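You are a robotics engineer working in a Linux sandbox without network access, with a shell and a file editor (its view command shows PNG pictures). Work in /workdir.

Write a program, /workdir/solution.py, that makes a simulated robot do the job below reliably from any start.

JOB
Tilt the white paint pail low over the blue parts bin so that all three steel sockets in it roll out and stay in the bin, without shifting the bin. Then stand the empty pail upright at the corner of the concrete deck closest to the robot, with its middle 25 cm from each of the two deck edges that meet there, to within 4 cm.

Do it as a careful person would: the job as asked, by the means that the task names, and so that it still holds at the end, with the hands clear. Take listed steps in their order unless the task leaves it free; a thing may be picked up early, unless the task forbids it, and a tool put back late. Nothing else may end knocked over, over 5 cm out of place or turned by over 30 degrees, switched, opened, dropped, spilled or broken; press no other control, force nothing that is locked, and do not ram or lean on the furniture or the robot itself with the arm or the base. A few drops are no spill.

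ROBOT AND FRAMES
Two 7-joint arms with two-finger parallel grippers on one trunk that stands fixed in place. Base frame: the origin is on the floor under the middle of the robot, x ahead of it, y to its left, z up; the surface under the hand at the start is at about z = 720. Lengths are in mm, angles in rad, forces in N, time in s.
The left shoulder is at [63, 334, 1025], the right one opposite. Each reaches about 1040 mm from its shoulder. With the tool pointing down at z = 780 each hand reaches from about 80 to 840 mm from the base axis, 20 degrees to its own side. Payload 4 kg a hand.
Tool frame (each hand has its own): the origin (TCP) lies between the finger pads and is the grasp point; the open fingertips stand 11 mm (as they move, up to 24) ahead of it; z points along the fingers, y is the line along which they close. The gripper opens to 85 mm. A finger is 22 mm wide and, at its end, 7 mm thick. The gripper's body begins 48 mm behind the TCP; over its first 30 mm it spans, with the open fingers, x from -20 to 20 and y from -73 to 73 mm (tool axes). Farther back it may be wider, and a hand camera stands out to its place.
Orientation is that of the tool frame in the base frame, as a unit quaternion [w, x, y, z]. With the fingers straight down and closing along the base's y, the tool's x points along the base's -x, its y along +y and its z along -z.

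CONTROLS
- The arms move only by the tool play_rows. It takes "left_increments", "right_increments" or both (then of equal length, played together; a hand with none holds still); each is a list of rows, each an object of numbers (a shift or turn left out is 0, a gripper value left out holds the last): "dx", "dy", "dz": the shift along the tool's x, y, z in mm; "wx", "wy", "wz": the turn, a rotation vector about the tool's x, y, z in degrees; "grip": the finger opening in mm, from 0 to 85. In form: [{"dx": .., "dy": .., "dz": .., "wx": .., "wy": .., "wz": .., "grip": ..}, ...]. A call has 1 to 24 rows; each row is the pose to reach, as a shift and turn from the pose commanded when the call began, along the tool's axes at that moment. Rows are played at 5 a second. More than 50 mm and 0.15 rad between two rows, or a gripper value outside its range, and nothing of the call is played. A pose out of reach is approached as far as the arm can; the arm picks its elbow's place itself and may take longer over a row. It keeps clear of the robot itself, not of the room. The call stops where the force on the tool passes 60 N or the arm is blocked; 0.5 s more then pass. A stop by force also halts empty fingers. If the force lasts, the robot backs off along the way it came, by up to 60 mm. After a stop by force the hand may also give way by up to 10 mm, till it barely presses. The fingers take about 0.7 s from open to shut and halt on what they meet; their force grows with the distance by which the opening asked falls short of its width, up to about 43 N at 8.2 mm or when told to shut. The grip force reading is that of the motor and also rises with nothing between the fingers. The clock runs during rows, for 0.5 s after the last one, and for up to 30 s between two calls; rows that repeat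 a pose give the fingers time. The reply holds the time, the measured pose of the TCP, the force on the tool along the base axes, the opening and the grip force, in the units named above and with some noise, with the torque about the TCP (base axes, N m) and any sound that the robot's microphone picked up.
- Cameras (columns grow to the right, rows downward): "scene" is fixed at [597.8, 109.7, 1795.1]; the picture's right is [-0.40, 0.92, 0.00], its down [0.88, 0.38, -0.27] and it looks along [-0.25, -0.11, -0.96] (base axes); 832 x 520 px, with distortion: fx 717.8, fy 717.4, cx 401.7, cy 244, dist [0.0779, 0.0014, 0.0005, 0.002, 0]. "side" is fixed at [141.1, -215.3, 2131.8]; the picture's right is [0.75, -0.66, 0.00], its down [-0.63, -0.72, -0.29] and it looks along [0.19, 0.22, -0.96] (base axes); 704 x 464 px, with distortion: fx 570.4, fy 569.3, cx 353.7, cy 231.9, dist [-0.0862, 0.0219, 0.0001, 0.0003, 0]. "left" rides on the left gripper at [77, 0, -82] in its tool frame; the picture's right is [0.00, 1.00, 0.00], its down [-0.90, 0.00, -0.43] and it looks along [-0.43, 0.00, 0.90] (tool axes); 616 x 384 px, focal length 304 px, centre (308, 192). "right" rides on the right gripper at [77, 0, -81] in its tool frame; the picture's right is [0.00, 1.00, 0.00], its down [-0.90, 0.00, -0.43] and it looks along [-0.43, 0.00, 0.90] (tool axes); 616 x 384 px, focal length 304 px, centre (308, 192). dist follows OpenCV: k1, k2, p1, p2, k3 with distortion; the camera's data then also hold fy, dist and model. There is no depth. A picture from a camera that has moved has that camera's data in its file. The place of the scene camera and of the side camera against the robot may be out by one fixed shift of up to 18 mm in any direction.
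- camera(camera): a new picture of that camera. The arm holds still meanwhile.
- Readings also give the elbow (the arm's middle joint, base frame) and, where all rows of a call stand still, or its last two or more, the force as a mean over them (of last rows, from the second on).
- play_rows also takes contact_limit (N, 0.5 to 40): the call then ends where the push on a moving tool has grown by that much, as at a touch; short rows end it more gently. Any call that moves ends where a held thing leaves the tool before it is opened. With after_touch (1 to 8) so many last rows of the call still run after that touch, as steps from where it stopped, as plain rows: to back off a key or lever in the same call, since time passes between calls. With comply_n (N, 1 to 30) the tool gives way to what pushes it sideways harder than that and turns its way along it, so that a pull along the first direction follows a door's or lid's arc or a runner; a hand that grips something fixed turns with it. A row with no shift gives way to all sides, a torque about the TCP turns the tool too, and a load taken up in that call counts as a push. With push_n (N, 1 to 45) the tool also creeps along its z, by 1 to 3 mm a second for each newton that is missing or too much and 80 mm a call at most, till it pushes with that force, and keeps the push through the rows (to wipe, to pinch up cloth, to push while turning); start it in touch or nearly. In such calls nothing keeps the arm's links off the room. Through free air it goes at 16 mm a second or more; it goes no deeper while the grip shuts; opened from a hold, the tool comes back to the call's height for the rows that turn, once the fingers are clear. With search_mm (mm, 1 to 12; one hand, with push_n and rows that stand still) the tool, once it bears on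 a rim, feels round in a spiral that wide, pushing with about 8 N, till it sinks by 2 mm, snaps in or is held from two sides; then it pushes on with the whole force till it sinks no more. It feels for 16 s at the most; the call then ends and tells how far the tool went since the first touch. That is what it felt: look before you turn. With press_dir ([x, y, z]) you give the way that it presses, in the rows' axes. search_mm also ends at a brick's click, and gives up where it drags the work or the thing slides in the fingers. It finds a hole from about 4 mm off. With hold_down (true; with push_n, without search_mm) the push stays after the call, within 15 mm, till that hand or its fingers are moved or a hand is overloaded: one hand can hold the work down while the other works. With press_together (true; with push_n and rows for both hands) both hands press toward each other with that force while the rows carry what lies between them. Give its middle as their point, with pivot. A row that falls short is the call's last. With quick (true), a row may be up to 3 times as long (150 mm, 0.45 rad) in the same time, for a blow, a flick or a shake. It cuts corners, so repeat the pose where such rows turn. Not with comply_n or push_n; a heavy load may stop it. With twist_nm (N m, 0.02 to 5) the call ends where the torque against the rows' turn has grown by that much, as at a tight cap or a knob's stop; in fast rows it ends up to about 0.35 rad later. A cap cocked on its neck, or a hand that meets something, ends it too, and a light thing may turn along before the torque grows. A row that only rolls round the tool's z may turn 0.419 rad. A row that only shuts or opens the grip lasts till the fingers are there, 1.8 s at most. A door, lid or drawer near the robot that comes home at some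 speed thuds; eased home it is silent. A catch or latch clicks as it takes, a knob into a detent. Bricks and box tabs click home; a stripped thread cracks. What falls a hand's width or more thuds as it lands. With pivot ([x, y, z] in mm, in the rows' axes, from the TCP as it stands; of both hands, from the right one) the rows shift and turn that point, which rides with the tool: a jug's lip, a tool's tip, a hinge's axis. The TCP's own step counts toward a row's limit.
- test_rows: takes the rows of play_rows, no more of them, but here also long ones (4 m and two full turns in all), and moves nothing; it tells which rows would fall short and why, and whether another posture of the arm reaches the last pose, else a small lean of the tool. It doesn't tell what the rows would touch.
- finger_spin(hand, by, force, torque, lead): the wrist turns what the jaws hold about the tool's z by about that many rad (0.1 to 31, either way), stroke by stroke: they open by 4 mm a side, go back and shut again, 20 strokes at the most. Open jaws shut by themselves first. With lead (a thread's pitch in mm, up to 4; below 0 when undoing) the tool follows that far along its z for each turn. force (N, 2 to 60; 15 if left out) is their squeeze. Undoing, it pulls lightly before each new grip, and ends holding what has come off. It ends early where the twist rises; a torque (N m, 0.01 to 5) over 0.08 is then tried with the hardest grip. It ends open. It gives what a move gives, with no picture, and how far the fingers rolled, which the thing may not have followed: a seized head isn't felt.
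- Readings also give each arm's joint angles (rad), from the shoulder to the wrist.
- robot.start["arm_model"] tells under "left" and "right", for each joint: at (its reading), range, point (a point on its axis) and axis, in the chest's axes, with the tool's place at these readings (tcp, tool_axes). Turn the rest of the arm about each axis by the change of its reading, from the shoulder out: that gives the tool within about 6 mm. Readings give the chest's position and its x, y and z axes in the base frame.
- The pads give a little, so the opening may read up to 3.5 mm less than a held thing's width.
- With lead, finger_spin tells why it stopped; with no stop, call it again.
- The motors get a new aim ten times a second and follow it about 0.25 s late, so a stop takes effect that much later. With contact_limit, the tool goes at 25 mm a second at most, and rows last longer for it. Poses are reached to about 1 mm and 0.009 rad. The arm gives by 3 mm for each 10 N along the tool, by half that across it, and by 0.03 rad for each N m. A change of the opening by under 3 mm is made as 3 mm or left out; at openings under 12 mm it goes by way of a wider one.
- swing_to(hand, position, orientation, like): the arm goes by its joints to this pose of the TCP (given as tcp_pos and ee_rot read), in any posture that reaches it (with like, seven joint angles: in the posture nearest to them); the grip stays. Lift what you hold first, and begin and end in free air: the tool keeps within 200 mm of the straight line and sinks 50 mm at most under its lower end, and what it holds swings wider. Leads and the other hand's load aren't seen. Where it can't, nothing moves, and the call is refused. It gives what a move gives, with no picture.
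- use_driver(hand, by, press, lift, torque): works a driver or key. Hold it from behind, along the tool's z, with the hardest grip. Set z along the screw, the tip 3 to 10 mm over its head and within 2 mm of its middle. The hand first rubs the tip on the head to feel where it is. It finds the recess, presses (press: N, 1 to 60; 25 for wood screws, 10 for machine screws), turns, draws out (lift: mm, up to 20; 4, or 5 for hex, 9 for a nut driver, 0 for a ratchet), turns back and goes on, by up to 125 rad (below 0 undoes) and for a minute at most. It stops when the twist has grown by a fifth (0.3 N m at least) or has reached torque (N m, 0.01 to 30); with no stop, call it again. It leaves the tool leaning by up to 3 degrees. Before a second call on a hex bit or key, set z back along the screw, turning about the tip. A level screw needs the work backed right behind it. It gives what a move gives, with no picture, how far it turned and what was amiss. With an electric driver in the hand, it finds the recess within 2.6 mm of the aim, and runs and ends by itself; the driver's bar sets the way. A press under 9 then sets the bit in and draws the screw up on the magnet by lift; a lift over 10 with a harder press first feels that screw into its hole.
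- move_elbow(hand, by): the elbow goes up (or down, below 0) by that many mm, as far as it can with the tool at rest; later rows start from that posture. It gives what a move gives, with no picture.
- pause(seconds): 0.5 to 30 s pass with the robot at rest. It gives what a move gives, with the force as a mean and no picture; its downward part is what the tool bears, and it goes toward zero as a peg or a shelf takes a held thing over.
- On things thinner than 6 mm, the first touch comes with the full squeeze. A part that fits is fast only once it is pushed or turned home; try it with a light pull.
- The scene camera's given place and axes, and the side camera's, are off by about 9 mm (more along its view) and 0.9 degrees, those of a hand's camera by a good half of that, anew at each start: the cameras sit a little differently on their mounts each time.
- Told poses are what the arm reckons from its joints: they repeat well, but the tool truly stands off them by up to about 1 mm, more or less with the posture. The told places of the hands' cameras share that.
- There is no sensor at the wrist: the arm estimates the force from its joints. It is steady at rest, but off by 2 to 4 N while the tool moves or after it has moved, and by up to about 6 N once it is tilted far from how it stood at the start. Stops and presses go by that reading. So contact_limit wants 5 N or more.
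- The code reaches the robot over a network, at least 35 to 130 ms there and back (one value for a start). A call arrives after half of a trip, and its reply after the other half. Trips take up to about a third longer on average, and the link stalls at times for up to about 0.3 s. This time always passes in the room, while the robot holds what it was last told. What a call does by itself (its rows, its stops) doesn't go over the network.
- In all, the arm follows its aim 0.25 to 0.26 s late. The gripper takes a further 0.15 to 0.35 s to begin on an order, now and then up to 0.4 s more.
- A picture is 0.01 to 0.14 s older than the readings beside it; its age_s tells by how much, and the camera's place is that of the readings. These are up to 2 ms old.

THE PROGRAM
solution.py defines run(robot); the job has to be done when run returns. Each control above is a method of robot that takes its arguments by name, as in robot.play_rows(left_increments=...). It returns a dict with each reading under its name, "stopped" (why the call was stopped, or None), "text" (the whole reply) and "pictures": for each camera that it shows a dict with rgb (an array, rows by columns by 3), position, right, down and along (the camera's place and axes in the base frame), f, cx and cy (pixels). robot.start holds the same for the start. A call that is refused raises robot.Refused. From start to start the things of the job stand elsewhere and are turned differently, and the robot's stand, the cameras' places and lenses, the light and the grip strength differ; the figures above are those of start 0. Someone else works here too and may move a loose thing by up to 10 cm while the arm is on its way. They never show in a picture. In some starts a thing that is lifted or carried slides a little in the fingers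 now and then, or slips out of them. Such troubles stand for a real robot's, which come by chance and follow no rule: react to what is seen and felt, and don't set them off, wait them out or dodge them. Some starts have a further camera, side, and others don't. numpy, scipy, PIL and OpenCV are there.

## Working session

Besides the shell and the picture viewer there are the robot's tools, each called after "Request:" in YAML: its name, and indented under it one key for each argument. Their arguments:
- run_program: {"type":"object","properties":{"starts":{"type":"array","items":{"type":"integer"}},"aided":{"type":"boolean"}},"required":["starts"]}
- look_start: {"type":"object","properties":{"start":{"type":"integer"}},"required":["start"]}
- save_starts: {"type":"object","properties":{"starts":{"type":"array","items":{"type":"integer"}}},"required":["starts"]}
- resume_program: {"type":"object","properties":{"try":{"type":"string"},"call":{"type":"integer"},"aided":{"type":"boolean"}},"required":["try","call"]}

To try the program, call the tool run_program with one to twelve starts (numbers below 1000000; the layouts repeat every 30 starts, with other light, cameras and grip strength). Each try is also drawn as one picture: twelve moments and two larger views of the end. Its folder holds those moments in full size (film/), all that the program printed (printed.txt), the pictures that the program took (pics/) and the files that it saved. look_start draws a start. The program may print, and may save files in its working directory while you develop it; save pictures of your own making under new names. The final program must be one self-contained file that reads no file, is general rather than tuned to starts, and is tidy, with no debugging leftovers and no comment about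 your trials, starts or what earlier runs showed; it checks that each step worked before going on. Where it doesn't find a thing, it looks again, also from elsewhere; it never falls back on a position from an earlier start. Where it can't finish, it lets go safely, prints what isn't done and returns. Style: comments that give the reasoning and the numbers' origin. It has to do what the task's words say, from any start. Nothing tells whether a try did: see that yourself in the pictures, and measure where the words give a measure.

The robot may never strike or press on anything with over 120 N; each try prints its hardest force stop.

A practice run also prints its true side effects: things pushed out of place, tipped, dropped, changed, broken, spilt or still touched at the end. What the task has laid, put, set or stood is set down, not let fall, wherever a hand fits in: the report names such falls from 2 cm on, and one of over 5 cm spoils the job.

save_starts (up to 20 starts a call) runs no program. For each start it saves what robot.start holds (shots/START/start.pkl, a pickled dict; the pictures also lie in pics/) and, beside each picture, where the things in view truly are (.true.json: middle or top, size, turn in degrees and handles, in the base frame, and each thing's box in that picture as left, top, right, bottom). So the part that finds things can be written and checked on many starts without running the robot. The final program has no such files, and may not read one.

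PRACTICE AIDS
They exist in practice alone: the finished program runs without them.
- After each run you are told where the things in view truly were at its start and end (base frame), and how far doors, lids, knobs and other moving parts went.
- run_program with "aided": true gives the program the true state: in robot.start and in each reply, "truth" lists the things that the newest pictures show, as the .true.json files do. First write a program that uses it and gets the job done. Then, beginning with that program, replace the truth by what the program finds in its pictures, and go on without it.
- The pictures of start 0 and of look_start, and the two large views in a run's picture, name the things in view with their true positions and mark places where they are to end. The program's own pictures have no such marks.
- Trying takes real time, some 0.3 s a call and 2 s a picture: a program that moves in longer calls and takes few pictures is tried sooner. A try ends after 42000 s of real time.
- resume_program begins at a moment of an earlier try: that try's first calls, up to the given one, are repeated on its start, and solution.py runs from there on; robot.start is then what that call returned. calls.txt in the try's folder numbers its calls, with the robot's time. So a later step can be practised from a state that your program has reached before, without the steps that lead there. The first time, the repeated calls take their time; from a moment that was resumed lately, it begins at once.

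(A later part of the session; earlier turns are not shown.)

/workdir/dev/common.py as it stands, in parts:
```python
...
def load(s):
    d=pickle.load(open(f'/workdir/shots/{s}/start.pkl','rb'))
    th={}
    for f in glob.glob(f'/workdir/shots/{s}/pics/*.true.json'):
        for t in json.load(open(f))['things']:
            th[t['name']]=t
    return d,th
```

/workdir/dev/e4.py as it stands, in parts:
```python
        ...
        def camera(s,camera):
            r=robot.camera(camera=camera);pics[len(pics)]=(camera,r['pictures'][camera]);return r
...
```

Request:
run_program:
  starts: [1012,1013,1014,1015,1016,1017,1018,1019,1020,1021,1022,1023]

```text
start 1012: the program ran to its end; ended at 224 s after 156 calls; force stops 0; side effects: none; picture: runs/026_start1012/film.png
truly, at the start (base frame, mm): paint pail middle [430.0, -80.0, 815.0], turned -90.0 degrees; parts bin middle [536.0, 437.0, 782.0], turned -87.0 degrees; 14 mm socket middle [430.0, -110.0, 740.0], turned -90.0 degrees; 17 mm socket middle [405.0, -80.0, 740.0], turned -90.0 degrees; 19 mm socket middle [455.0, -80.0, 740.0], turned -90.0 degrees; deck end top [410.0, -230.0, 720.0], turned -90.0 degrees; pail handle middle [474.0, -30.0, 907.0], turned to -0.0 degrees (shut 0.0, open 160.0)
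truly, at the end (base frame, mm): paint pail middle [454.0, -247.0, 815.0], turned -83.0 degrees; parts bin middle [536.0, 439.0, 782.0], turned -87.0 degrees; 14 mm socket middle [603.0, 471.0, 735.0], turned -14.0 degrees; 17 mm socket middle [581.0, 489.0, 737.0], turned -4.0 degrees; 19 mm socket middle [485.0, 384.0, 737.0], turned -101.0 degrees; deck end top [410.0, -230.0, 720.0], turned -90.0 degrees
truly, parts that move: pail handle turns from 0 (shut) to 160 (open) degrees: -0 at the start, -0 to 0.1 on the way, -0 at the end; degreaser bottle trigger turns from 0 (shut) to 20 (open) degrees: -0 at the start, -0 to -0 on the way, -0 at the end
Done.

start 1013: the program ran to its end; ended at 218 s after 144 calls; force stops 0; side effects: none; picture: runs/026_start1013/film.png
truly, at the start (base frame, mm): paint pail middle [430.0, -80.0, 815.0], turned -90.0 degrees; parts bin middle [653.0, 152.0, 782.0], turned 67.0 degrees; 14 mm socket middle [430.0, -110.0, 740.0], turned -90.0 degrees; 17 mm socket middle [405.0, -80.0, 740.0], turned -90.0 degrees; 19 mm socket middle [455.0, -80.0, 740.0], turned -90.0 degrees; deck end top [410.0, -230.0, 720.0], turned -90.0 degrees; pail handle middle [474.0, -30.0, 907.0], turned to -0.0 degrees (shut 0.0, open 160.0)
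truly, at the end (base frame, mm): paint pail middle [463.0, -244.0, 815.0], turned -105.0 degrees; parts bin middle [653.0, 153.0, 782.0], turned 67.0 degrees; 14 mm socket middle [665.0, 168.0, 740.0], turned 94.0 degrees; 17 mm socket middle [578.0, 224.0, 736.0], turned 164.0 degrees; 19 mm socket middle [655.0, 197.0, 738.0], turned 54.0 degrees; deck end top [410.0, -230.0, 720.0], turned -90.0 degrees
truly, parts that move: pail handle turns from 0 (shut) to 160 (open) degrees: -0 at the start, -0 to 0.1 on the way, -0 at the end; degreaser bottle trigger turns from 0 (shut) to 20 (open) degrees: -0 at the start, -0 to -0 on the way, -0 at the end
Done.

start 1014: the program ran to its end; ended at 259 s after 167 calls; force stops 0; side effects: none; picture: runs/026_start1014/film.png
truly, at the start (base frame, mm): paint pail middle [430.0, -80.0, 815.0], turned -90.0 degrees; parts bin middle [520.0, 175.0, 782.0], turned -11.0 degrees; 14 mm socket middle [430.0, -110.0, 740.0], turned -90.0 degrees; 17 mm socket middle [405.0, -80.0, 740.0], turned -90.0 degrees; 19 mm socket middle [455.0, -80.0, 740.0], turned -90.0 degrees; deck end top [410.0, -230.0, 720.0], turned -90.0 degrees; pail handle middle [474.0, -30.0, 907.0], turned to -0.0 degrees (shut 0.0, open 160.0)
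truly, at the end (base frame, mm): paint pail middle [467.0, -250.0, 815.0], turned -119.0 degrees; parts bin middle [520.0, 175.0, 782.0], turned -11.0 degrees; 14 mm socket middle [481.0, 262.0, 734.0], turned -26.0 degrees; 17 mm socket middle [463.0, 173.0, 740.0], turned -158.0 degrees; 19 mm socket middle [512.0, 168.0, 738.0], turned 139.0 degrees
truly, parts that move: pail handle turns from 0 (shut) to 160 (open) degrees: -0 at the start, -0 to 0.1 on the way, -0 at the end; degreaser bottle trigger turns from 0 (shut) to 20 (open) degrees: -0 at the start, -0 to -0 on the way, -0 at the end
Done.

start 1015: the program ran to its end; ended at 218 s after 131 calls; force stops 0; side effects: none; picture: runs/026_start1015/film.png
truly, at the start (base frame, mm): paint pail middle [430.0, -30.0, 815.0], turned -90.0 degrees; parts bin middle [342.0, 218.0, 782.0], turned -19.0 degrees; 14 mm socket middle [430.0, -60.0, 740.0], turned -90.0 degrees; 17 mm socket middle [405.0, -30.0, 740.0], turned -90.0 degrees; 19 mm socket middle [455.0, -30.0, 740.0], turned -90.0 degrees; deck end top [410.0, -180.0, 720.0], turned -90.0 degrees; pail handle middle [474.0, 20.0, 907.0], turned to -0.0 degrees (shut 0.0, open 160.0)
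truly, at the end (base frame, mm): paint pail middle [461.0, -201.0, 815.0], turned -104.0 degrees; parts bin middle [342.0, 218.0, 782.0], turned -19.0 degrees; 14 mm socket middle [417.0, 280.0, 735.0], turned -43.0 degrees; 17 mm socket middle [320.0, 276.0, 737.0], turned -42.0 degrees; 19 mm socket middle [379.0, 245.0, 738.0], turned 36.0 degrees
truly, parts that move: pail handle turns from 0 (shut) to 160 (open) degrees: -0 at the start, -0 to 0.1 on the way, -0 at the end; degreaser bottle trigger turns from 0 (shut) to 20 (open) degrees: -0 at the start, -0 to -0 on the way, -0 at the end
Done.

start 1016: the program ran to its end; ended at 202 s after 150 calls; force stops 0; side effects: none; picture: runs/026_start1016/film.png
truly, at the start (base frame, mm): paint pail middle [480.0, -30.0, 815.0], turned -90.0 degrees; parts bin middle [560.0, 477.0, 782.0], turned -87.0 degrees; 14 mm socket middle [480.0, -60.0, 740.0], turned -90.0 degrees; 17 mm socket middle [455.0, -30.0, 740.0], turned -90.0 degrees; 19 mm socket middle [505.0, -30.0, 740.0], turned -90.0 degrees; deck end top [460.0, -180.0, 720.0], turned -90.0 degrees; pail handle middle [524.0, 20.0, 907.0], turned to -0.0 degrees (shut 0.0, open 160.0)
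truly, at the end (base frame, mm): paint pail middle [504.0, -202.0, 815.0], turned -69.0 degrees; parts bin middle [560.0, 477.0, 782.0], turned -87.0 degrees; 14 mm socket middle [542.0, 529.0, 735.0], turned 128.0 degrees; 17 mm socket middle [578.0, 521.0, 737.0], turned -7.0 degrees; 19 mm socket middle [527.0, 474.0, 738.0], turned 107.0 degrees; deck end top [460.0, -180.0, 720.0], turned -90.0 degrees
truly, parts that move: pail handle turns from 0 (shut) to 160 (open) degrees: -0 at the start, -0 to 0.1 on the way, -0 at the end; degreaser bottle trigger turns from 0 (shut) to 20 (open) degrees: -0 at the start, -0 to -0 on the way, -0 at the end
Done.

start 1017: the program ran to its end; ended at 205 s after 133 calls; force stops 0; side effects: none; picture: runs/026_start1017/film.png
truly, at the start (base frame, mm): paint pail middle [430.0, -80.0, 815.0], turned -90.0 degrees; parts bin middle [517.0, 215.0, 782.0], turned 5.0 degrees; 14 mm socket middle [430.0, -110.0, 740.0], turned -90.0 degrees; 17 mm socket middle [405.0, -80.0, 740.0], turned -90.0 degrees; 19 mm socket middle [455.0, -80.0, 740.0], turned -90.0 degrees; deck end top [410.0, -230.0, 720.0], turned -90.0 degrees; pail handle middle [474.0, -30.0, 907.0], turned to -0.0 degrees (shut 0.0, open 160.0)
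truly, at the end (base frame, mm): paint pail middle [454.0, -252.0, 815.0], turned -118.0 degrees; parts bin middle [517.0, 215.0, 782.0], turned 5.0 degrees; 14 mm socket middle [546.0, 287.0, 735.0], turned -5.0 degrees; 17 mm socket middle [514.0, 291.0, 737.0], turned -174.0 degrees; 19 mm socket middle [468.0, 242.0, 738.0], turned 27.0 degrees; deck end top [410.0, -230.0, 720.0], turned -90.0 degrees
truly, parts that move: pail handle turns from 0 (shut) to 160 (open) degrees: -0 at the start, -0 to 0.1 on the way, -0 at the end; degreaser bottle trigger turns from 0 (shut) to 20 (open) degrees: -0 at the start, -0 to -0 on the way, -0 at the end
Done.

start 1018: the program ran to its end; ended at 232 s after 137 calls; force stops 0; side effects: none; picture: runs/026_start1018/film.png
truly, at the start (base frame, mm): paint pail middle [430.0, -130.0, 815.0], turned -90.0 degrees; parts bin middle [365.0, 385.0, 782.0], turned 137.0 degrees; 14 mm socket middle [430.0, -160.0, 740.0], turned -90.0 degrees; 17 mm socket middle [405.0, -130.0, 740.0], turned -90.0 degrees; 19 mm socket middle [455.0, -130.0, 740.0], turned -90.0 degrees; deck end top [410.0, -280.0, 720.0], turned -90.0 degrees; pail handle middle [474.0, -80.0, 907.0], turned to -0.0 degrees (shut 0.0, open 160.0)
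truly, at the end (base frame, mm): paint pail middle [453.0, -298.0, 815.0], turned -75.0 degrees; parts bin middle [364.0, 386.0, 782.0], turned 137.0 degrees; 14 mm socket middle [400.0, 483.0, 734.0], turned 73.0 degrees; 17 mm socket middle [310.0, 403.0, 740.0], turned 53.0 degrees; 19 mm socket middle [376.0, 403.0, 740.0], turned 8.0 degrees
truly, parts that move: pail handle turns from 0 (shut) to 160 (open) degrees: -0 at the start, -0 to 0.1 on the way, -0 at the end; degreaser bottle trigger turns from 0 (shut) to 20 (open) degrees: -0 at the start, -0 to -0 on the way, -0 at the end
Done.

start 1019: the program ran to its end; ended at 222 s after 153 calls; force stops 0; side effects: none; picture: runs/026_start1019/film.png
truly, at the start (base frame, mm): paint pail middle [430.0, -130.0, 815.0], turned -90.0 degrees; parts bin middle [705.0, 212.0, 782.0], turned -134.0 degrees; 14 mm socket middle [430.0, -160.0, 740.0], turned -90.0 degrees; 17 mm socket middle [405.0, -130.0, 740.0], turned -90.0 degrees; 19 mm socket middle [455.0, -130.0, 740.0], turned -90.0 degrees; deck end top [410.0, -280.0, 720.0], turned -90.0 degrees; pail handle middle [474.0, -80.0, 907.0], turned to -0.0 degrees (shut 0.0, open 160.0)
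truly, at the end (base frame, mm): paint pail middle [452.0, -303.0, 815.0], turned 102.0 degrees; parts bin middle [705.0, 211.0, 782.0], turned -134.0 degrees; 14 mm socket middle [705.0, 131.0, 734.0], turned -127.0 degrees; 17 mm socket middle [705.0, 196.0, 740.0], turned -159.0 degrees; 19 mm socket middle [681.0, 162.0, 738.0], turned 47.0 degrees; deck end top [410.0, -280.0, 720.0], turned -90.0 degrees; pail handle middle [419.0, -361.0, 907.0], turned to -0.0 degrees (shut 0.0, open 160.0)
truly, parts that move: pail handle turns from 0 (shut) to 160 (open) degrees: -0 at the start, -0 to 0.1 on the way, -0 at the end; degreaser bottle trigger turns from 0 (shut) to 20 (open) degrees: -0 at the start, -0 to -0 on the way, -0 at the end
Done.

start 1020: the program ran to its end; ended at 207 s after 123 calls; force stops 0; side effects: none; picture: runs/026_start1020/film.png
truly, at the start (base frame, mm): paint pail middle [430.0, -80.0, 815.0], turned -90.0 degrees; parts bin middle [506.0, 179.0, 782.0], turned -78.0 degrees; 14 mm socket middle [430.0, -110.0, 740.0], turned -90.0 degrees; 17 mm socket middle [405.0, -80.0, 740.0], turned -90.0 degrees; 19 mm socket middle [455.0, -80.0, 740.0], turned -90.0 degrees; deck end top [410.0, -230.0, 720.0], turned -90.0 degrees; pail handle middle [474.0, -30.0, 907.0], turned to -0.0 degrees (shut 0.0, open 160.0)
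truly, at the end (base frame, mm): paint pail middle [451.0, -245.0, 815.0], turned -109.0 degrees; parts bin middle [506.0, 179.0, 782.0], turned -78.0 degrees; 14 mm socket middle [476.0, 169.0, 735.0], turned 170.0 degrees; 17 mm socket middle [495.0, 232.0, 737.0], turned -82.0 degrees; 19 mm socket middle [409.0, 212.0, 738.0], turned 119.0 degrees; deck end top [410.0, -230.0, 720.0], turned -90.0 degrees
truly, parts that move: pail handle turns from 0 (shut) to 160 (open) degrees: -0 at the start, -0 to 0.1 on the way, -0 at the end; degreaser bottle trigger turns from 0 (shut) to 20 (open) degrees: -0 at the start, -0 to -0 on the way, -0 at the end
Done.

start 1021: the program ran to its end; ended at 240 s after 157 calls; force stops 0; side effects: none; picture: runs/026_start1021/film.png
truly, at the start (base frame, mm): paint pail middle [430.0, -80.0, 815.0], turned -90.0 degrees; parts bin middle [311.0, 159.0, 782.0], turned 18.0 degrees; 14 mm socket middle [430.0, -110.0, 740.0], turned -90.0 degrees; 17 mm socket middle [405.0, -80.0, 740.0], turned -90.0 degrees; 19 mm socket middle [455.0, -80.0, 740.0], turned -90.0 degrees; deck end top [410.0, -230.0, 720.0], turned -90.0 degrees; pail handle middle [474.0, -30.0, 907.0], turned to -0.0 degrees (shut 0.0, open 160.0)
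truly, at the end (base frame, mm): paint pail middle [459.0, -254.0, 815.0], turned 74.0 degrees; parts bin middle [310.0, 158.0, 782.0], turned 18.0 degrees; 14 mm socket middle [362.0, 69.0, 734.0], turned 108.0 degrees; 17 mm socket middle [310.0, 138.0, 737.0], turned 146.0 degrees; 19 mm socket middle [263.0, 134.0, 738.0], turned 34.0 degrees
truly, parts that move: pail handle turns from 0 (shut) to 160 (open) degrees: -0 at the start, -0 to 0.1 on the way, -0 at the end; degreaser bottle trigger turns from 0 (shut) to 20 (open) degrees: -0 at the start, -0 to -0 on the way, -0 at the end
Done.

start 1022: the program ran to its end; ended at 213 s after 139 calls; force stops 0; side effects: none; picture: runs/026_start1022/film.png
truly, at the start (base frame, mm): paint pail middle [430.0, -80.0, 815.0], turned -90.0 degrees; parts bin middle [688.0, 204.0, 782.0], turned -56.0 degrees; 14 mm socket middle [430.0, -110.0, 740.0], turned -90.0 degrees; 17 mm socket middle [405.0, -80.0, 740.0], turned -90.0 degrees; 19 mm socket middle [455.0, -80.0, 740.0], turned -90.0 degrees; deck end top [410.0, -230.0, 720.0], turned -90.0 degrees; pail handle middle [474.0, -30.0, 907.0], turned to -0.0 degrees (shut 0.0, open 160.0)
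truly, at the end (base frame, mm): paint pail middle [453.0, -238.0, 815.0], turned -97.0 degrees; parts bin middle [688.0, 204.0, 782.0], turned -56.0 degrees; 14 mm socket middle [694.0, 260.0, 735.0], turned -177.0 degrees; 17 mm socket middle [658.0, 208.0, 740.0], turned 45.0 degrees; 19 mm socket middle [732.0, 209.0, 740.0], turned 95.0 degrees; deck end top [410.0, -230.0, 720.0], turned -90.0 degrees
truly, parts that move: pail handle turns from 0 (shut) to 160 (open) degrees: -0 at the start, -0 to 0.1 on the way, -0 at the end; degreaser bottle trigger turns from 0 (shut) to 20 (open) degrees: -0 at the start, -0 to -0 on the way, -0 at the end
Done.

start 1023: the program ran to its end; ended at 229 s after 156 calls; force stops 0; side effects: none; picture: runs/026_start1023/film.png
truly, at the start (base frame, mm): paint pail middle [480.0, -80.0, 815.0], turned -90.0 degrees; parts bin middle [456.0, 364.0, 782.0], turned -43.0 degrees; 14 mm socket middle [480.0, -110.0, 740.0], turned -90.0 degrees; 17 mm socket middle [455.0, -80.0, 740.0], turned -90.0 degrees; 19 mm socket middle [505.0, -80.0, 740.0], turned -90.0 degrees; deck end top [460.0, -230.0, 720.0], turned -90.0 degrees; pail handle middle [524.0, -30.0, 907.0], turned to -0.0 degrees (shut 0.0, open 160.0)
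truly, at the end (base frame, mm): paint pail middle [502.0, -254.0, 815.0], turned -65.0 degrees; parts bin middle [456.0, 364.0, 782.0], turned -42.0 degrees; 14 mm socket middle [357.0, 333.0, 735.0], turned 40.0 degrees; 17 mm socket middle [385.0, 353.0, 737.0], turned -142.0 degrees; 19 mm socket middle [490.0, 376.0, 740.0], turned -143.0 degrees; deck end top [460.0, -230.0, 720.0], turned -90.0 degrees
truly, parts that move: pail handle turns from 0 (shut) to 160 (open) degrees: -0 at the start, -0 to 0.1 on the way, -0 at the end; degreaser bottle trigger turns from 0 (shut) to 20 (open) degrees: -0 at the start, -0 to -0 on the way, -0 at the end
Done.
```

```bash
cd /workdir && ls runs/026_start1023 && cat > dev/chk.py <<'E'
# rows: start pail0x pail0y | pailx paily | binx biny yaw | 3 sockets
import sys,numpy as np
for l in sys.stdin:
    v=[float(x) for x in l.split()]
    if not v: continue
    s,p0,p,b,yaw,so=int(v[0]),np.array(v[1:3]),np.array(v[3:5]),np.array(v[5:7]),np.radians(v[7]+90),np.reshape(v[8:],(3,2))
    R=np.array([[np.cos(yaw),np.sin(yaw)],[-np.sin(yaw),np.cos(yaw)]])
    loc=np.abs((so-b)@R.T)
    print(s,'pail off',round(np.linalg.norm(p-p0-(20,-170))),'sockets in bin',(loc<(110,67)).all(1).sum())
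E
python3 dev/chk.py <<'E'
1012 430 -80 454 -247 536 439 -87 603 471 581 489 485 384
1013 430 -80 463 -244 653 153 67 665 168 578 224 655 197
1014 430 -80 467 -250 520 175 -11 481 262 463 173 512 168
1015 430 -30 461 -201 342 218 -19 417 280 320 276 379 245
1016 480 -30 504 -202 560 477 -87 542 529 578 521 527 474
1017 430 -80 454 -252 517 215 5 546 287 514 291 468 242
1018 430 -130 453 -298 364 386 137 400 483 310 403 376 403
1019 430 -130 452 -303 705 211 -134 705 131 705 196 681 162
1020 430 -80 451 -245 506 179 -78 476 169 495 232 409 212
1021 430 -80 459 -254 310 158 18 362 69 310 138 263 134
1022 430 -80 453 -238 688 204 -56 694 260 658 208 732 209
1023 480 -80 502 -254 456 364 -42 357 333 385 353 490 376
E
```

```text
calls.txt
film
film.png
pics
printed.txt
solution.py
1012 pail off 5 sockets in bin 3
1013 pail off 14 sockets in bin 3
1014 pail off 17 sockets in bin 3
1015 pail off 11 sockets in bin 3
1016 pail off 4 sockets in bin 3
1017 pail off 4 sockets in bin 3
1018 pail off 4 sockets in bin 3
1019 pail off 4 sockets in bin 3
1020 pail off 5 sockets in bin 3
1021 pail off 10 sockets in bin 3
1022 pail off 12 sockets in bin 3
1023 pail off 4 sockets in bin 3
```

View /workdir/runs/026_start1014/film.png

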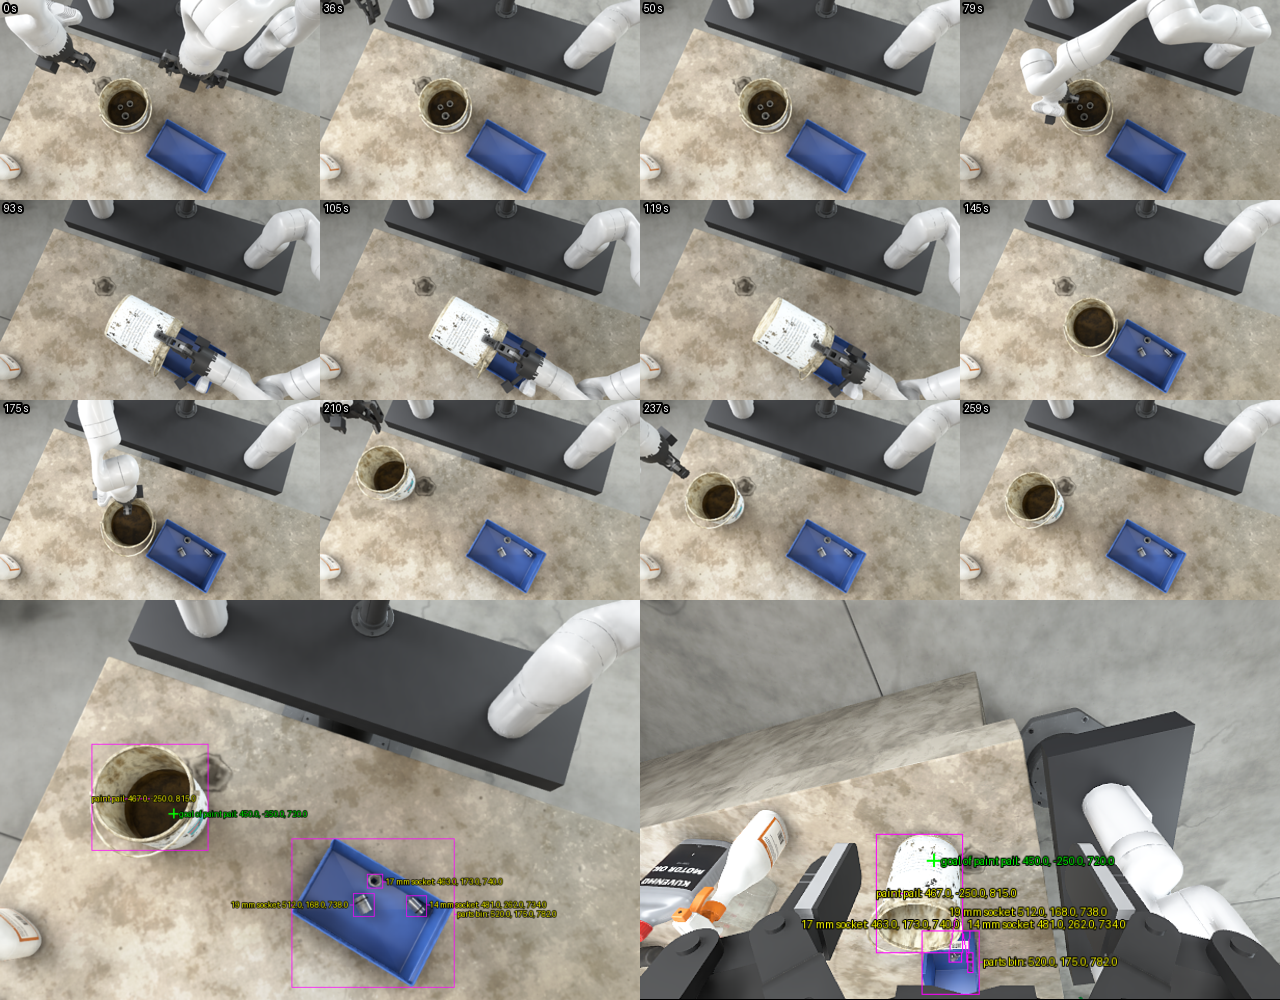

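```bash
cd /workdir && sed -n '108,167p' runs/026_start1014/calls.txt | cut -c1-150; ls runs/026_start1014/pics | grep png | tail -42 | tr '\n' ' '
```

```text
108 177.5 s play_rows
109 177.6 s camera
110 177.8 s camera
111 177.9 s camera
112 178.0 s camera
113 180.2 s play_rows
114 180.3 s camera
115 181.4 s play_rows
116 181.5 s camera
117 183.6 s play_rows
118 185.8 s play_rows
119 187.4 s play_rows
120 189.2 s play_rows
121 190.6 s play_rows
122 194.7 s swing_to
123 194.8 s camera
124 194.9 s camera
125 195.0 s camera
126 195.1 s camera
127 199.8 s swing_to
128 199.9 s camera
129 205.0 s swing_to
130 209.7 s swing_to
131 209.8 s camera
132 212.4 s play_rows
133 215.4 s swing_to
134 216.6 s play_rows
135 216.7 s test_rows
136 216.7 s camera
137 217.6 s play_rows
138 220.6 s play_rows
139 222.6 s play_rows
140 222.7 s camera
141 224.1 s play_rows
142 224.2 s camera
143 224.4 s camera
144 224.6 s camera
145 224.7 s camera
146 226.9 s play_rows
147 227.0 s camera
148 228.1 s play_rows
149 228.2 s camera
150 230.5 s play_rows
151 232.3 s play_rows
152 233.8 s play_rows
153 235.6 s play_rows
154 236.8 s play_rows
155 240.3 s swing_to
156 240.4 s camera
157 240.5 s camera
158 240.6 s camera
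159 240.7 s camera
160 245.4 s swing_to
161 245.5 s camera
162 250.7 s swing_to
163 254.5 s swing_to
164 254.6 s camera
165 259.1 s swing_to
166 259.2 s camera
167 259.4 s camera
091_left.png 093_left.png 102_scene.png 103_side.png 104_left.png 105_right.png 107_left.png 110_left.png 117_right.png 122_right.png 124_right.png 125_scene.png 126_side.png 127_left.png 129_right.png 130_scene.png 131_side.png 132_left.png 134_right.png 136_right.png 144_scene.png 145_side.png 146_left.png 147_right.png 149_left.png 153_right.png 158_right.png 163_right.png 165_right.png 166_scene.png 167_side.png 168_left.png 170_right.png 172_right.png 180_scene.png 181_side.png 182_left.png 183_right.png 185_left.png 189_right.png 191_scene.png 192_side.png 
```

```bash
cd /workdir && python3 - <<'E'
import cv2,numpy as np
d='runs/026_start1014/pics/'
ims=[]
for n in ('130_scene','144_scene','153_right','166_scene'):
    i=cv2.resize(cv2.imread(d+n+'.png'),(520,325));cv2.putText(i,n,(10,25),0,.7,(0,0,255),2);ims.append(i)
cv2.imwrite('dev/m.png',np.vstack([np.hstack(ims[:2]),np.hstack(ims[2:])]))
E
```

```text
(no output)
```

View /workdir/dev/m.png

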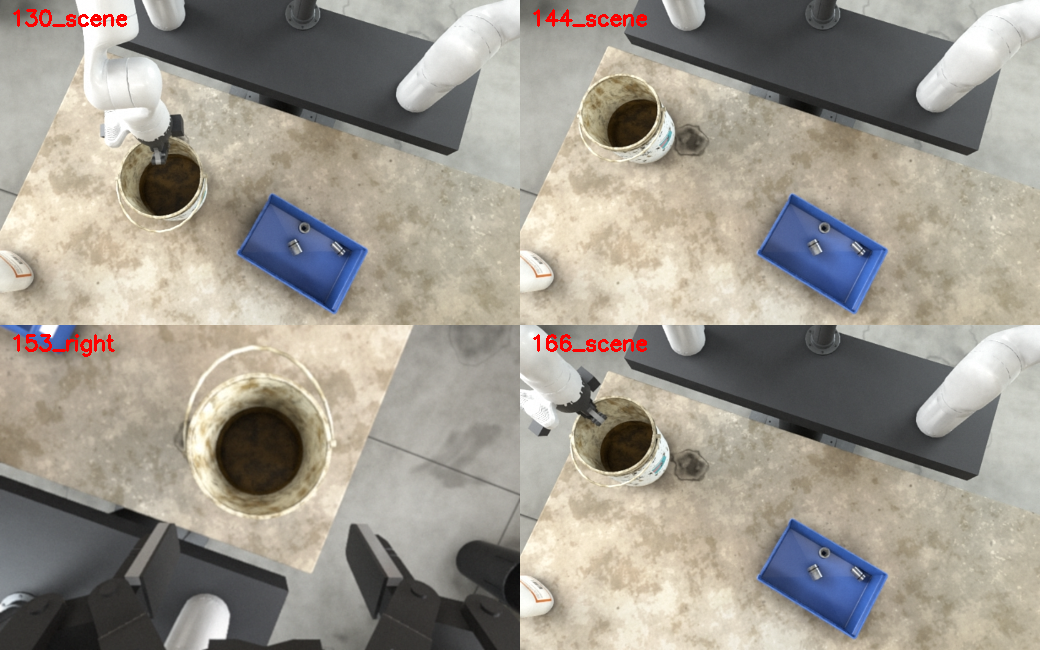

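```bash
cd /workdir/runs/026_start1014/pics && for n in 124_right 129_right 134_right 136_right 158_right 170_right 172_right; do python3 -c "
import json,numpy as np;d=json.load(open('$n.json'));print('$n',np.round(d['position']),np.round(d['along'],2))"; done
```

```text
124_right [ 446. -140.  988.] [-0.18  0.39 -0.9 ]
129_right [ 436. -241.  990.] [-0.15  0.4  -0.91]
134_right [ 422. -353.  988.] [-0.15  0.4  -0.9 ]
136_right [ 421. -353.  975.] [-0.15  0.4  -0.9 ]
158_right [ 440. -417. 1047.] [-0.41  0.14 -0.9 ]
170_right [ 506. -349.  992.] [-0.39  0.17 -0.91]
172_right [ 507. -348.  977.] [-0.39  0.16 -0.91]
```

```bash
cd /workdir && cp solution.py dev/final_026.py && cat > solution.py <<'E'
def run(robot):
    r = robot.start
    print(r["time"], r["right_tcp_pos"], r["right_gripper_width"], r["right_wrist_force"])
    print([(t["name"], t["centre"]) for t in robot.camera(camera="scene")["truth"] if "pail" in t["name"]])
E
```

```text
(no output)
```

Request:
resume_program:
  try: "026_start1014"
  call: 121
  aided: true

```text
start 1014: the program ran to its end; ended at 191 s after 1 calls; force stops 0; side effects: none; picture: runs/027_start1014/film.png
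truly, at the start (base frame, mm): paint pail middle [430.0, -80.0, 815.0], turned -90.0 degrees; parts bin middle [520.0, 175.0, 782.0], turned -11.0 degrees; 14 mm socket middle [430.0, -110.0, 740.0], turned -90.0 degrees; 17 mm socket middle [405.0, -80.0, 740.0], turned -90.0 degrees; 19 mm socket middle [455.0, -80.0, 740.0], turned -90.0 degrees; deck end top [410.0, -230.0, 720.0], turned -90.0 degrees; pail handle middle [474.0, -30.0, 907.0], turned to -0.0 degrees (shut 0.0, open 160.0)
truly, at the end (base frame, mm): paint pail middle [390.0, -319.0, 815.0], turned -114.0 degrees; parts bin middle [520.0, 175.0, 782.0], turned -11.0 degrees; 14 mm socket middle [481.0, 262.0, 734.0], turned -26.0 degrees; 17 mm socket middle [463.0, 173.0, 740.0], turned -158.0 degrees; 19 mm socket middle [512.0, 168.0, 738.0], turned 139.0 degrees; deck end top [410.0, -230.0, 720.0], turned -90.0 degrees; pail handle middle [450.0, -292.0, 907.0], turned to -0.0 degrees (shut 0.0, open 160.0); degreaser bottle trigger middle [757.0, -464.0, 945.0], turned to -0.0 degrees (shut 0.0, open 20.0)
truly, parts that move: pail handle turns from 0 (shut) to 160 (open) degrees: -0 at the start, -0 to 0.1 on the way, -0 at the end; degreaser bottle trigger turns from 0 (shut) to 20 (open) degrees: -0 at the start, -0 to -0 on the way, -0 at the end
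190.6 [391.0, -282.5, 1086.3] 85.2 [-0.4, 0.3, 0.0]
[('paint pail', [390.0, -319.0, 815.0]), ('pail handle', [450.0, -292.0, 907.0])]
```

Request:
resume_program:
  try: "026_start1014"
  call: 122
  aided: true

```text
start 1014: the program ran to its end; ended at 195 s after 1 calls; force stops 0; side effects: none; picture: runs/028_start1014/film.png
truly, at the start (base frame, mm): paint pail middle [430.0, -80.0, 815.0], turned -90.0 degrees; parts bin middle [520.0, 175.0, 782.0], turned -11.0 degrees; 14 mm socket middle [430.0, -110.0, 740.0], turned -90.0 degrees; 17 mm socket middle [405.0, -80.0, 740.0], turned -90.0 degrees; 19 mm socket middle [455.0, -80.0, 740.0], turned -90.0 degrees; deck end top [410.0, -230.0, 720.0], turned -90.0 degrees; pail handle middle [474.0, -30.0, 907.0], turned to -0.0 degrees (shut 0.0, open 160.0)
truly, at the end (base frame, mm): paint pail middle [390.0, -319.0, 815.0], turned -114.0 degrees; parts bin middle [520.0, 175.0, 782.0], turned -11.0 degrees; 14 mm socket middle [481.0, 262.0, 734.0], turned -26.0 degrees; 17 mm socket middle [463.0, 173.0, 740.0], turned -158.0 degrees; 19 mm socket middle [512.0, 168.0, 738.0], turned 139.0 degrees; deck end top [410.0, -230.0, 720.0], turned -90.0 degrees
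truly, parts that move: pail handle turns from 0 (shut) to 160 (open) degrees: -0 at the start, -0 to -0 on the way, -0 at the end; degreaser bottle trigger turns from 0 (shut) to 20 (open) degrees: -0 at the start, -0 to -0 on the way, -0 at the end
194.8 [269.8, -680.6, 1179.8] 85.2 [0.8, 1.8, 0.9]
[('paint pail', [390.0, -319.0, 815.0])]
```

Request:
resume_program:
  try: "026_start1014"
  call: 119
  aided: true

```text
start 1014: the program ran to its end; ended at 188 s after 1 calls; force stops 0; side effects: none; picture: runs/029_start1014/film.png
truly, at the start (base frame, mm): paint pail middle [430.0, -80.0, 815.0], turned -90.0 degrees; parts bin middle [520.0, 175.0, 782.0], turned -11.0 degrees; 14 mm socket middle [430.0, -110.0, 740.0], turned -90.0 degrees; 17 mm socket middle [405.0, -80.0, 740.0], turned -90.0 degrees; 19 mm socket middle [455.0, -80.0, 740.0], turned -90.0 degrees; deck end top [410.0, -230.0, 720.0], turned -90.0 degrees; pail handle middle [474.0, -30.0, 907.0], turned to -0.0 degrees (shut 0.0, open 160.0)
truly, at the end (base frame, mm): paint pail middle [463.0, -253.0, 815.0], turned -117.0 degrees; parts bin middle [520.0, 175.0, 782.0], turned -11.0 degrees; 14 mm socket middle [481.0, 262.0, 734.0], turned -26.0 degrees; 17 mm socket middle [463.0, 173.0, 740.0], turned -158.0 degrees; 19 mm socket middle [512.0, 168.0, 738.0], turned 139.0 degrees; deck end top [410.0, -230.0, 720.0], turned -90.0 degrees; pail handle middle [525.0, -229.0, 907.0], turned to -0.0 degrees (shut 0.0, open 160.0); degreaser bottle trigger middle [757.0, -464.0, 945.0], turned to -0.0 degrees (shut 0.0, open 20.0); degreaser bottle middle [770.0, -430.0, 855.0], turned 70.0 degrees
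truly, parts that move: pail handle turns from 0 (shut) to 160 (open) degrees: -0 at the start, -0 to 0.1 on the way, -0 at the end; degreaser bottle trigger turns from 0 (shut) to 20 (open) degrees: -0 at the start, -0 to -0 on the way, -0 at the end
187.4 [390.4, -282.5, 966.0] 50.4 [-1.2, 0.5, -0.7]
[('paint pail', [463.0, -253.0, 815.0]), ('pail handle', [525.0, -229.0, 907.0])]
```

```bash
cd /workdir && cp dev/final_026.py solution.py && cat src/[1-5]_*.py | cmp - solution.py && cmp solution.py runs/026_start1012/solution.py && echo restored && wc -l solution.py
```

```text
restored
1120 solution.py
```

Request:
run_program:
  starts: [1024,1025,1026,1027,1028,1029,1030,1031,1032,1033,1034,1035]

```text
start 1024: the program ran to its end; ended at 234 s after 161 calls; force stops 0; side effects: none; picture: runs/030_start1024/film.png
truly, at the start (base frame, mm): paint pail middle [430.0, -130.0, 815.0], turned -90.0 degrees; parts bin middle [434.0, 303.0, 782.0], turned 145.0 degrees; 14 mm socket middle [430.0, -160.0, 740.0], turned -90.0 degrees; 17 mm socket middle [405.0, -130.0, 740.0], turned -90.0 degrees; 19 mm socket middle [455.0, -130.0, 740.0], turned -90.0 degrees; deck end top [410.0, -280.0, 720.0], turned -90.0 degrees; pail handle middle [474.0, -80.0, 907.0], turned to -0.0 degrees (shut 0.0, open 160.0)
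truly, at the end (base frame, mm): paint pail middle [459.0, -309.0, 815.0], turned 2.0 degrees; parts bin middle [434.0, 303.0, 782.0], turned 145.0 degrees; 14 mm socket middle [506.0, 369.0, 734.0], turned -138.0 degrees; 17 mm socket middle [361.0, 243.0, 736.0], turned -80.0 degrees; 19 mm socket middle [443.0, 377.0, 740.0], turned -37.0 degrees; deck end top [410.0, -280.0, 720.0], turned -90.0 degrees
truly, parts that move: pail handle turns from 0 (shut) to 160 (open) degrees: -0 at the start, -0 to -0 on the way, -0 at the end; degreaser bottle trigger turns from 0 (shut) to 20 (open) degrees: -0 at the start, -0 to -0 on the way, -0 at the end
Done.

start 1025: the program ran to its end; ended at 230 s after 162 calls; force stops 0; side effects: none; picture: runs/030_start1025/film.png
truly, at the start (base frame, mm): paint pail middle [430.0, -30.0, 815.0], turned -90.0 degrees; parts bin middle [462.0, 497.0, 782.0], turned 116.0 degrees; 14 mm socket middle [430.0, -60.0, 740.0], turned -90.0 degrees; 17 mm socket middle [405.0, -30.0, 740.0], turned -90.0 degrees; 19 mm socket middle [455.0, -30.0, 740.0], turned -90.0 degrees; deck end top [410.0, -180.0, 720.0], turned -90.0 degrees; pail handle middle [474.0, 20.0, 907.0], turned to -0.0 degrees (shut 0.0, open 160.0)
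truly, at the end (base frame, mm): paint pail middle [456.0, -205.0, 815.0], turned -68.0 degrees; parts bin middle [462.0, 497.0, 782.0], turned 116.0 degrees; 14 mm socket middle [394.0, 529.0, 734.0], turned -66.0 degrees; 17 mm socket middle [416.0, 480.0, 737.0], turned 64.0 degrees; 19 mm socket middle [475.0, 508.0, 740.0], turned -176.0 degrees
truly, parts that move: pail handle turns from 0 (shut) to 160 (open) degrees: -0 at the start, -0 to 0.1 on the way, -0 at the end; degreaser bottle trigger turns from 0 (shut) to 20 (open) degrees: -0 at the start, -0 to -0 on the way, -0 at the end
Done.

start 1026: the program ran to its end; ended at 237 s after 152 calls; force stops 0; side effects: none; picture: runs/030_start1026/film.png
truly, at the start (base frame, mm): paint pail middle [480.0, -80.0, 815.0], turned -90.0 degrees; parts bin middle [358.0, 358.0, 782.0], turned 55.0 degrees; 14 mm socket middle [480.0, -110.0, 740.0], turned -90.0 degrees; 17 mm socket middle [455.0, -80.0, 740.0], turned -90.0 degrees; 19 mm socket middle [505.0, -80.0, 740.0], turned -90.0 degrees; deck end top [460.0, -230.0, 720.0], turned -90.0 degrees; pail handle middle [524.0, -30.0, 907.0], turned to -0.0 degrees (shut 0.0, open 160.0)
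truly, at the end (base frame, mm): paint pail middle [499.0, -253.0, 815.0], turned -93.0 degrees; parts bin middle [359.0, 360.0, 782.0], turned 55.0 degrees; 14 mm socket middle [289.0, 435.0, 734.0], turned -20.0 degrees; 17 mm socket middle [400.0, 394.0, 736.0], turned 141.0 degrees; 19 mm socket middle [311.0, 425.0, 738.0], turned -22.0 degrees; deck end top [460.0, -230.0, 720.0], turned -90.0 degrees
truly, parts that move: pail handle turns from 0 (shut) to 160 (open) degrees: -0 at the start, -0 to 0.1 on the way, -0 at the end; degreaser bottle trigger turns from 0 (shut) to 20 (open) degrees: -0 at the start, -0 to -0 on the way, -0 at the end
Done.

start 1027: the program ran to its end; ended at 219 s after 143 calls; force stops 0; side effects: none; picture: runs/030_start1027/film.png
truly, at the start (base frame, mm): paint pail middle [430.0, -80.0, 815.0], turned -90.0 degrees; parts bin middle [341.0, 361.0, 782.0], turned -105.0 degrees; 14 mm socket middle [430.0, -110.0, 740.0], turned -90.0 degrees; 17 mm socket middle [405.0, -80.0, 740.0], turned -90.0 degrees; 19 mm socket middle [455.0, -80.0, 740.0], turned -90.0 degrees; deck end top [410.0, -230.0, 720.0], turned -90.0 degrees; pail handle middle [474.0, -30.0, 907.0], turned to -0.0 degrees (shut 0.0, open 160.0)
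truly, at the end (base frame, mm): paint pail middle [454.0, -250.0, 815.0], turned -86.0 degrees; parts bin middle [341.0, 362.0, 782.0], turned -105.0 degrees; 14 mm socket middle [308.0, 380.0, 734.0], turned 94.0 degrees; 17 mm socket middle [350.0, 374.0, 737.0], turned -179.0 degrees; 19 mm socket middle [337.0, 413.0, 738.0], turned 15.0 degrees; deck end top [410.0, -230.0, 720.0], turned -90.0 degrees
truly, parts that move: pail handle turns from 0 (shut) to 160 (open) degrees: -0 at the start, -0 to 0.1 on the way, -0 at the end; degreaser bottle trigger turns from 0 (shut) to 20 (open) degrees: -0 at the start, -0 to -0 on the way, -0 at the end
Done.

start 1028: the program ran to its end; ended at 255 s after 169 calls; force stops 0; side effects: none; picture: runs/030_start1028/film.png
truly, at the start (base frame, mm): paint pail middle [430.0, -30.0, 815.0], turned -90.0 degrees; parts bin middle [554.0, 388.0, 782.0], turned -6.0 degrees; 14 mm socket middle [430.0, -60.0, 740.0], turned -90.0 degrees; 17 mm socket middle [405.0, -30.0, 740.0], turned -90.0 degrees; 19 mm socket middle [455.0, -30.0, 740.0], turned -90.0 degrees; deck end top [410.0, -180.0, 720.0], turned -90.0 degrees; pail handle middle [474.0, 20.0, 907.0], turned to -0.0 degrees (shut 0.0, open 160.0)
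truly, at the end (base frame, mm): paint pail middle [463.0, -196.0, 815.0], turned -103.0 degrees; parts bin middle [554.0, 388.0, 782.0], turned -6.0 degrees; 14 mm socket middle [510.0, 489.0, 734.0], turned -7.0 degrees; 17 mm socket middle [508.0, 451.0, 736.0], turned 12.0 degrees; 19 mm socket middle [601.0, 412.0, 738.0], turned 130.0 degrees; deck end top [410.0, -180.0, 720.0], turned -90.0 degrees
truly, parts that move: pail handle turns from 0 (shut) to 160 (open) degrees: -0 at the start, -0 to 0.1 on the way, -0 at the end; degreaser bottle trigger turns from 0 (shut) to 20 (open) degrees: -0 at the start, -0 to -0 on the way, -0 at the end
Trouble: the pail slid in the fingers
Done.

start 1029: the program ran to its end; ended at 217 s after 152 calls; force stops 0; side effects: none; picture: runs/030_start1029/film.png
truly, at the start (base frame, mm): paint pail middle [430.0, -80.0, 815.0], turned -90.0 degrees; parts bin middle [464.0, 426.0, 782.0], turned -46.0 degrees; 14 mm socket middle [430.0, -110.0, 740.0], turned -90.0 degrees; 17 mm socket middle [405.0, -80.0, 740.0], turned -90.0 degrees; 19 mm socket middle [455.0, -80.0, 740.0], turned -90.0 degrees; deck end top [410.0, -230.0, 720.0], turned -90.0 degrees; pail handle middle [474.0, -30.0, 907.0], turned to -0.0 degrees (shut 0.0, open 160.0)
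truly, at the end (base frame, mm): paint pail middle [459.0, -247.0, 815.0], turned -117.0 degrees; parts bin middle [460.0, 429.0, 782.0], turned -46.0 degrees; 14 mm socket middle [406.0, 449.0, 740.0], turned 28.0 degrees; 17 mm socket middle [460.0, 467.0, 740.0], turned 165.0 degrees; 19 mm socket middle [428.0, 458.0, 737.0], turned 28.0 degrees; deck end top [410.0, -230.0, 720.0], turned -90.0 degrees
truly, parts that move: pail handle turns from 0 (shut) to 160 (open) degrees: -0 at the start, -0 to 0.1 on the way, -0 at the end; degreaser bottle trigger turns from 0 (shut) to 20 (open) degrees: -0 at the start, -0 to -0 on the way, -0 at the end
Done.

start 1030: the program ran to its end; ended at 279 s after 152 calls; force stops 0; side effects: none; picture: runs/030_start1030/film.png
truly, at the start (base frame, mm): paint pail middle [430.0, -80.0, 815.0], turned -90.0 degrees; parts bin middle [658.0, 171.0, 782.0], turned 149.0 degrees; 14 mm socket middle [430.0, -110.0, 740.0], turned -90.0 degrees; 17 mm socket middle [405.0, -80.0, 740.0], turned -90.0 degrees; 19 mm socket middle [455.0, -80.0, 740.0], turned -90.0 degrees; deck end top [410.0, -230.0, 720.0], turned -90.0 degrees; pail handle middle [474.0, -30.0, 907.0], turned to -0.0 degrees (shut 0.0, open 160.0)
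truly, at the end (base frame, mm): paint pail middle [454.0, -252.0, 815.0], turned -98.0 degrees; parts bin middle [658.0, 171.0, 783.0], turned 149.0 degrees; 14 mm socket middle [569.0, 108.0, 740.0], turned 23.0 degrees; 17 mm socket middle [605.0, 142.0, 737.0], turned -131.0 degrees; 19 mm socket middle [594.0, 109.0, 738.0], turned 15.0 degrees
truly, parts that move: pail handle turns from 0 (shut) to 160 (open) degrees: -0 at the start, -0 to 0.1 on the way, -0 at the end; degreaser bottle trigger turns from 0 (shut) to 20 (open) degrees: -0 at the start, -0 to -0 on the way, -0 at the end
Done.

start 1031: the program ran to its end; ended at 242 s after 185 calls; force stops 0; side effects: none; picture: runs/030_start1031/film.png
truly, at the start (base frame, mm): paint pail middle [430.0, -30.0, 815.0], turned -90.0 degrees; parts bin middle [404.0, 450.0, 782.0], turned 126.0 degrees; 14 mm socket middle [430.0, -60.0, 740.0], turned -90.0 degrees; 17 mm socket middle [405.0, -30.0, 740.0], turned -90.0 degrees; 19 mm socket middle [455.0, -30.0, 740.0], turned -90.0 degrees; deck end top [410.0, -180.0, 720.0], turned -90.0 degrees; pail handle middle [474.0, 20.0, 907.0], turned to -0.0 degrees (shut 0.0, open 160.0)
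truly, at the end (base frame, mm): paint pail middle [458.0, -194.0, 815.0], turned -62.0 degrees; parts bin middle [402.0, 453.0, 782.0], turned 127.0 degrees; 14 mm socket middle [340.0, 416.0, 735.0], turned 87.0 degrees; 17 mm socket middle [446.0, 547.0, 737.0], turned -98.0 degrees; 19 mm socket middle [444.0, 423.0, 738.0], turned 0.0 degrees; deck end top [410.0, -180.0, 720.0], turned -90.0 degrees
truly, parts that move: pail handle turns from 0 (shut) to 160 (open) degrees: -0 at the start, -0 to 0.1 on the way, -0 at the end; degreaser bottle trigger turns from 0 (shut) to 20 (open) degrees: -0 at the start, -0 to -0 on the way, -0 at the end
Done.

start 1032: the program ran to its end; ended at 271 s after 188 calls; force stops 0; side effects: none; picture: runs/030_start1032/film.png
truly, at the start (base frame, mm): paint pail middle [430.0, -80.0, 815.0], turned -90.0 degrees; parts bin middle [416.0, 437.0, 782.0], turned 178.0 degrees; 14 mm socket middle [430.0, -110.0, 740.0], turned -90.0 degrees; 17 mm socket middle [405.0, -80.0, 740.0], turned -90.0 degrees; 19 mm socket middle [455.0, -80.0, 740.0], turned -90.0 degrees; deck end top [410.0, -230.0, 720.0], turned -90.0 degrees; pail handle middle [474.0, -30.0, 907.0], turned to -0.0 degrees (shut 0.0, open 160.0)
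truly, at the end (base frame, mm): paint pail middle [450.0, -247.0, 815.0], turned -97.0 degrees; parts bin middle [413.0, 437.0, 782.0], turned 179.0 degrees; 14 mm socket middle [403.0, 475.0, 735.0], turned 17.0 degrees; 17 mm socket middle [360.0, 427.0, 736.0], turned 18.0 degrees; 19 mm socket middle [364.0, 467.0, 740.0], turned -22.0 degrees; deck end top [410.0, -230.0, 720.0], turned -90.0 degrees
truly, parts that move: pail handle turns from 0 (shut) to 160 (open) degrees: -0 at the start, -0 to 0.1 on the way, -0 at the end; degreaser bottle trigger turns from 0 (shut) to 20 (open) degrees: -0 at the start, -0 to -0 on the way, -0 at the end
Trouble: the pail slid in the fingers
Done.

start 1033: the program ran to its end; ended at 225 s after 157 calls; force stops 0; side effects: none; picture: runs/030_start1033/film.png
truly, at the start (base frame, mm): paint pail middle [430.0, -130.0, 815.0], turned -90.0 degrees; parts bin middle [495.0, 369.0, 782.0], turned -38.0 degrees; 14 mm socket middle [430.0, -160.0, 740.0], turned -90.0 degrees; 17 mm socket middle [405.0, -130.0, 740.0], turned -90.0 degrees; 19 mm socket middle [455.0, -130.0, 740.0], turned -90.0 degrees; deck end top [410.0, -280.0, 720.0], turned -90.0 degrees; pail handle middle [474.0, -80.0, 907.0], turned to -0.0 degrees (shut 0.0, open 160.0)
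truly, at the end (base frame, mm): paint pail middle [453.0, -300.0, 815.0], turned 106.0 degrees; parts bin middle [494.0, 370.0, 782.0], turned -38.0 degrees; 14 mm socket middle [525.0, 467.0, 735.0], turned 29.0 degrees; 17 mm socket middle [428.0, 317.0, 737.0], turned 137.0 degrees; 19 mm socket middle [459.0, 413.0, 740.0], turned 44.0 degrees; deck end top [410.0, -280.0, 720.0], turned -90.0 degrees; pail handle middle [425.0, -360.0, 907.0], turned to -0.0 degrees (shut 0.0, open 160.0)
truly, parts that move: pail handle turns from 0 (shut) to 160 (open) degrees: -0 at the start, -0 to -0 on the way, -0 at the end; degreaser bottle trigger turns from 0 (shut) to 20 (open) degrees: -0 at the start, -0 to -0 on the way, -0 at the end
Done.

start 1034: the program ran to its end; ended at 225 s after 145 calls; force stops 0; side effects: none; picture: runs/030_start1034/film.png
truly, at the start (base frame, mm): paint pail middle [480.0, -80.0, 815.0], turned -90.0 degrees; parts bin middle [379.0, 326.0, 782.0], turned 75.0 degrees; 14 mm socket middle [480.0, -110.0, 740.0], turned -90.0 degrees; 17 mm socket middle [455.0, -80.0, 740.0], turned -90.0 degrees; 19 mm socket middle [505.0, -80.0, 740.0], turned -90.0 degrees; deck end top [460.0, -230.0, 720.0], turned -90.0 degrees; pail handle middle [524.0, -30.0, 907.0], turned to -0.0 degrees (shut 0.0, open 160.0)
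truly, at the end (base frame, mm): paint pail middle [496.0, -244.0, 815.0], turned -86.0 degrees; parts bin middle [380.0, 328.0, 782.0], turned 75.0 degrees; 14 mm socket middle [373.0, 391.0, 740.0], turned 158.0 degrees; 17 mm socket middle [345.0, 381.0, 740.0], turned 146.0 degrees; 19 mm socket middle [397.0, 370.0, 738.0], turned -158.0 degrees
truly, parts that move: pail handle turns from 0 (shut) to 160 (open) degrees: -0 at the start, -0 to 0.1 on the way, -0 at the end; degreaser bottle trigger turns from 0 (shut) to 20 (open) degrees: -0 at the start, -0 to -0 on the way, -0 at the end
Done.

start 1035: the program ran to its end; ended at 316 s after 180 calls; force stops 0; side effects: none; picture: runs/030_start1035/film.png
truly, at the start (base frame, mm): paint pail middle [430.0, -80.0, 815.0], turned -90.0 degrees; parts bin middle [399.0, 383.0, 782.0], turned 129.0 degrees; 14 mm socket middle [430.0, -110.0, 740.0], turned -90.0 degrees; 17 mm socket middle [405.0, -80.0, 740.0], turned -90.0 degrees; 19 mm socket middle [455.0, -80.0, 740.0], turned -90.0 degrees; deck end top [410.0, -230.0, 720.0], turned -90.0 degrees; pail handle middle [474.0, -30.0, 907.0], turned to -0.0 degrees (shut 0.0, open 160.0)
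truly, at the end (base frame, mm): paint pail middle [461.0, -254.0, 815.0], turned -84.0 degrees; parts bin middle [399.0, 383.0, 782.0], turned 129.0 degrees; 14 mm socket middle [412.0, 432.0, 740.0], turned 98.0 degrees; 17 mm socket middle [351.0, 407.0, 736.0], turned 15.0 degrees; 19 mm socket middle [387.0, 434.0, 738.0], turned -3.0 degrees
truly, parts that move: pail handle turns from 0 (shut) to 160 (open) degrees: -0 at the start, -0 to 0.5 on the way, -0 at the end; degreaser bottle trigger turns from 0 (shut) to 20 (open) degrees: -0 at the start, -0 to -0 on the way, -0 at the end
Trouble: the pail has been moved
Trouble: the pail slid in the fingers
Done.
```

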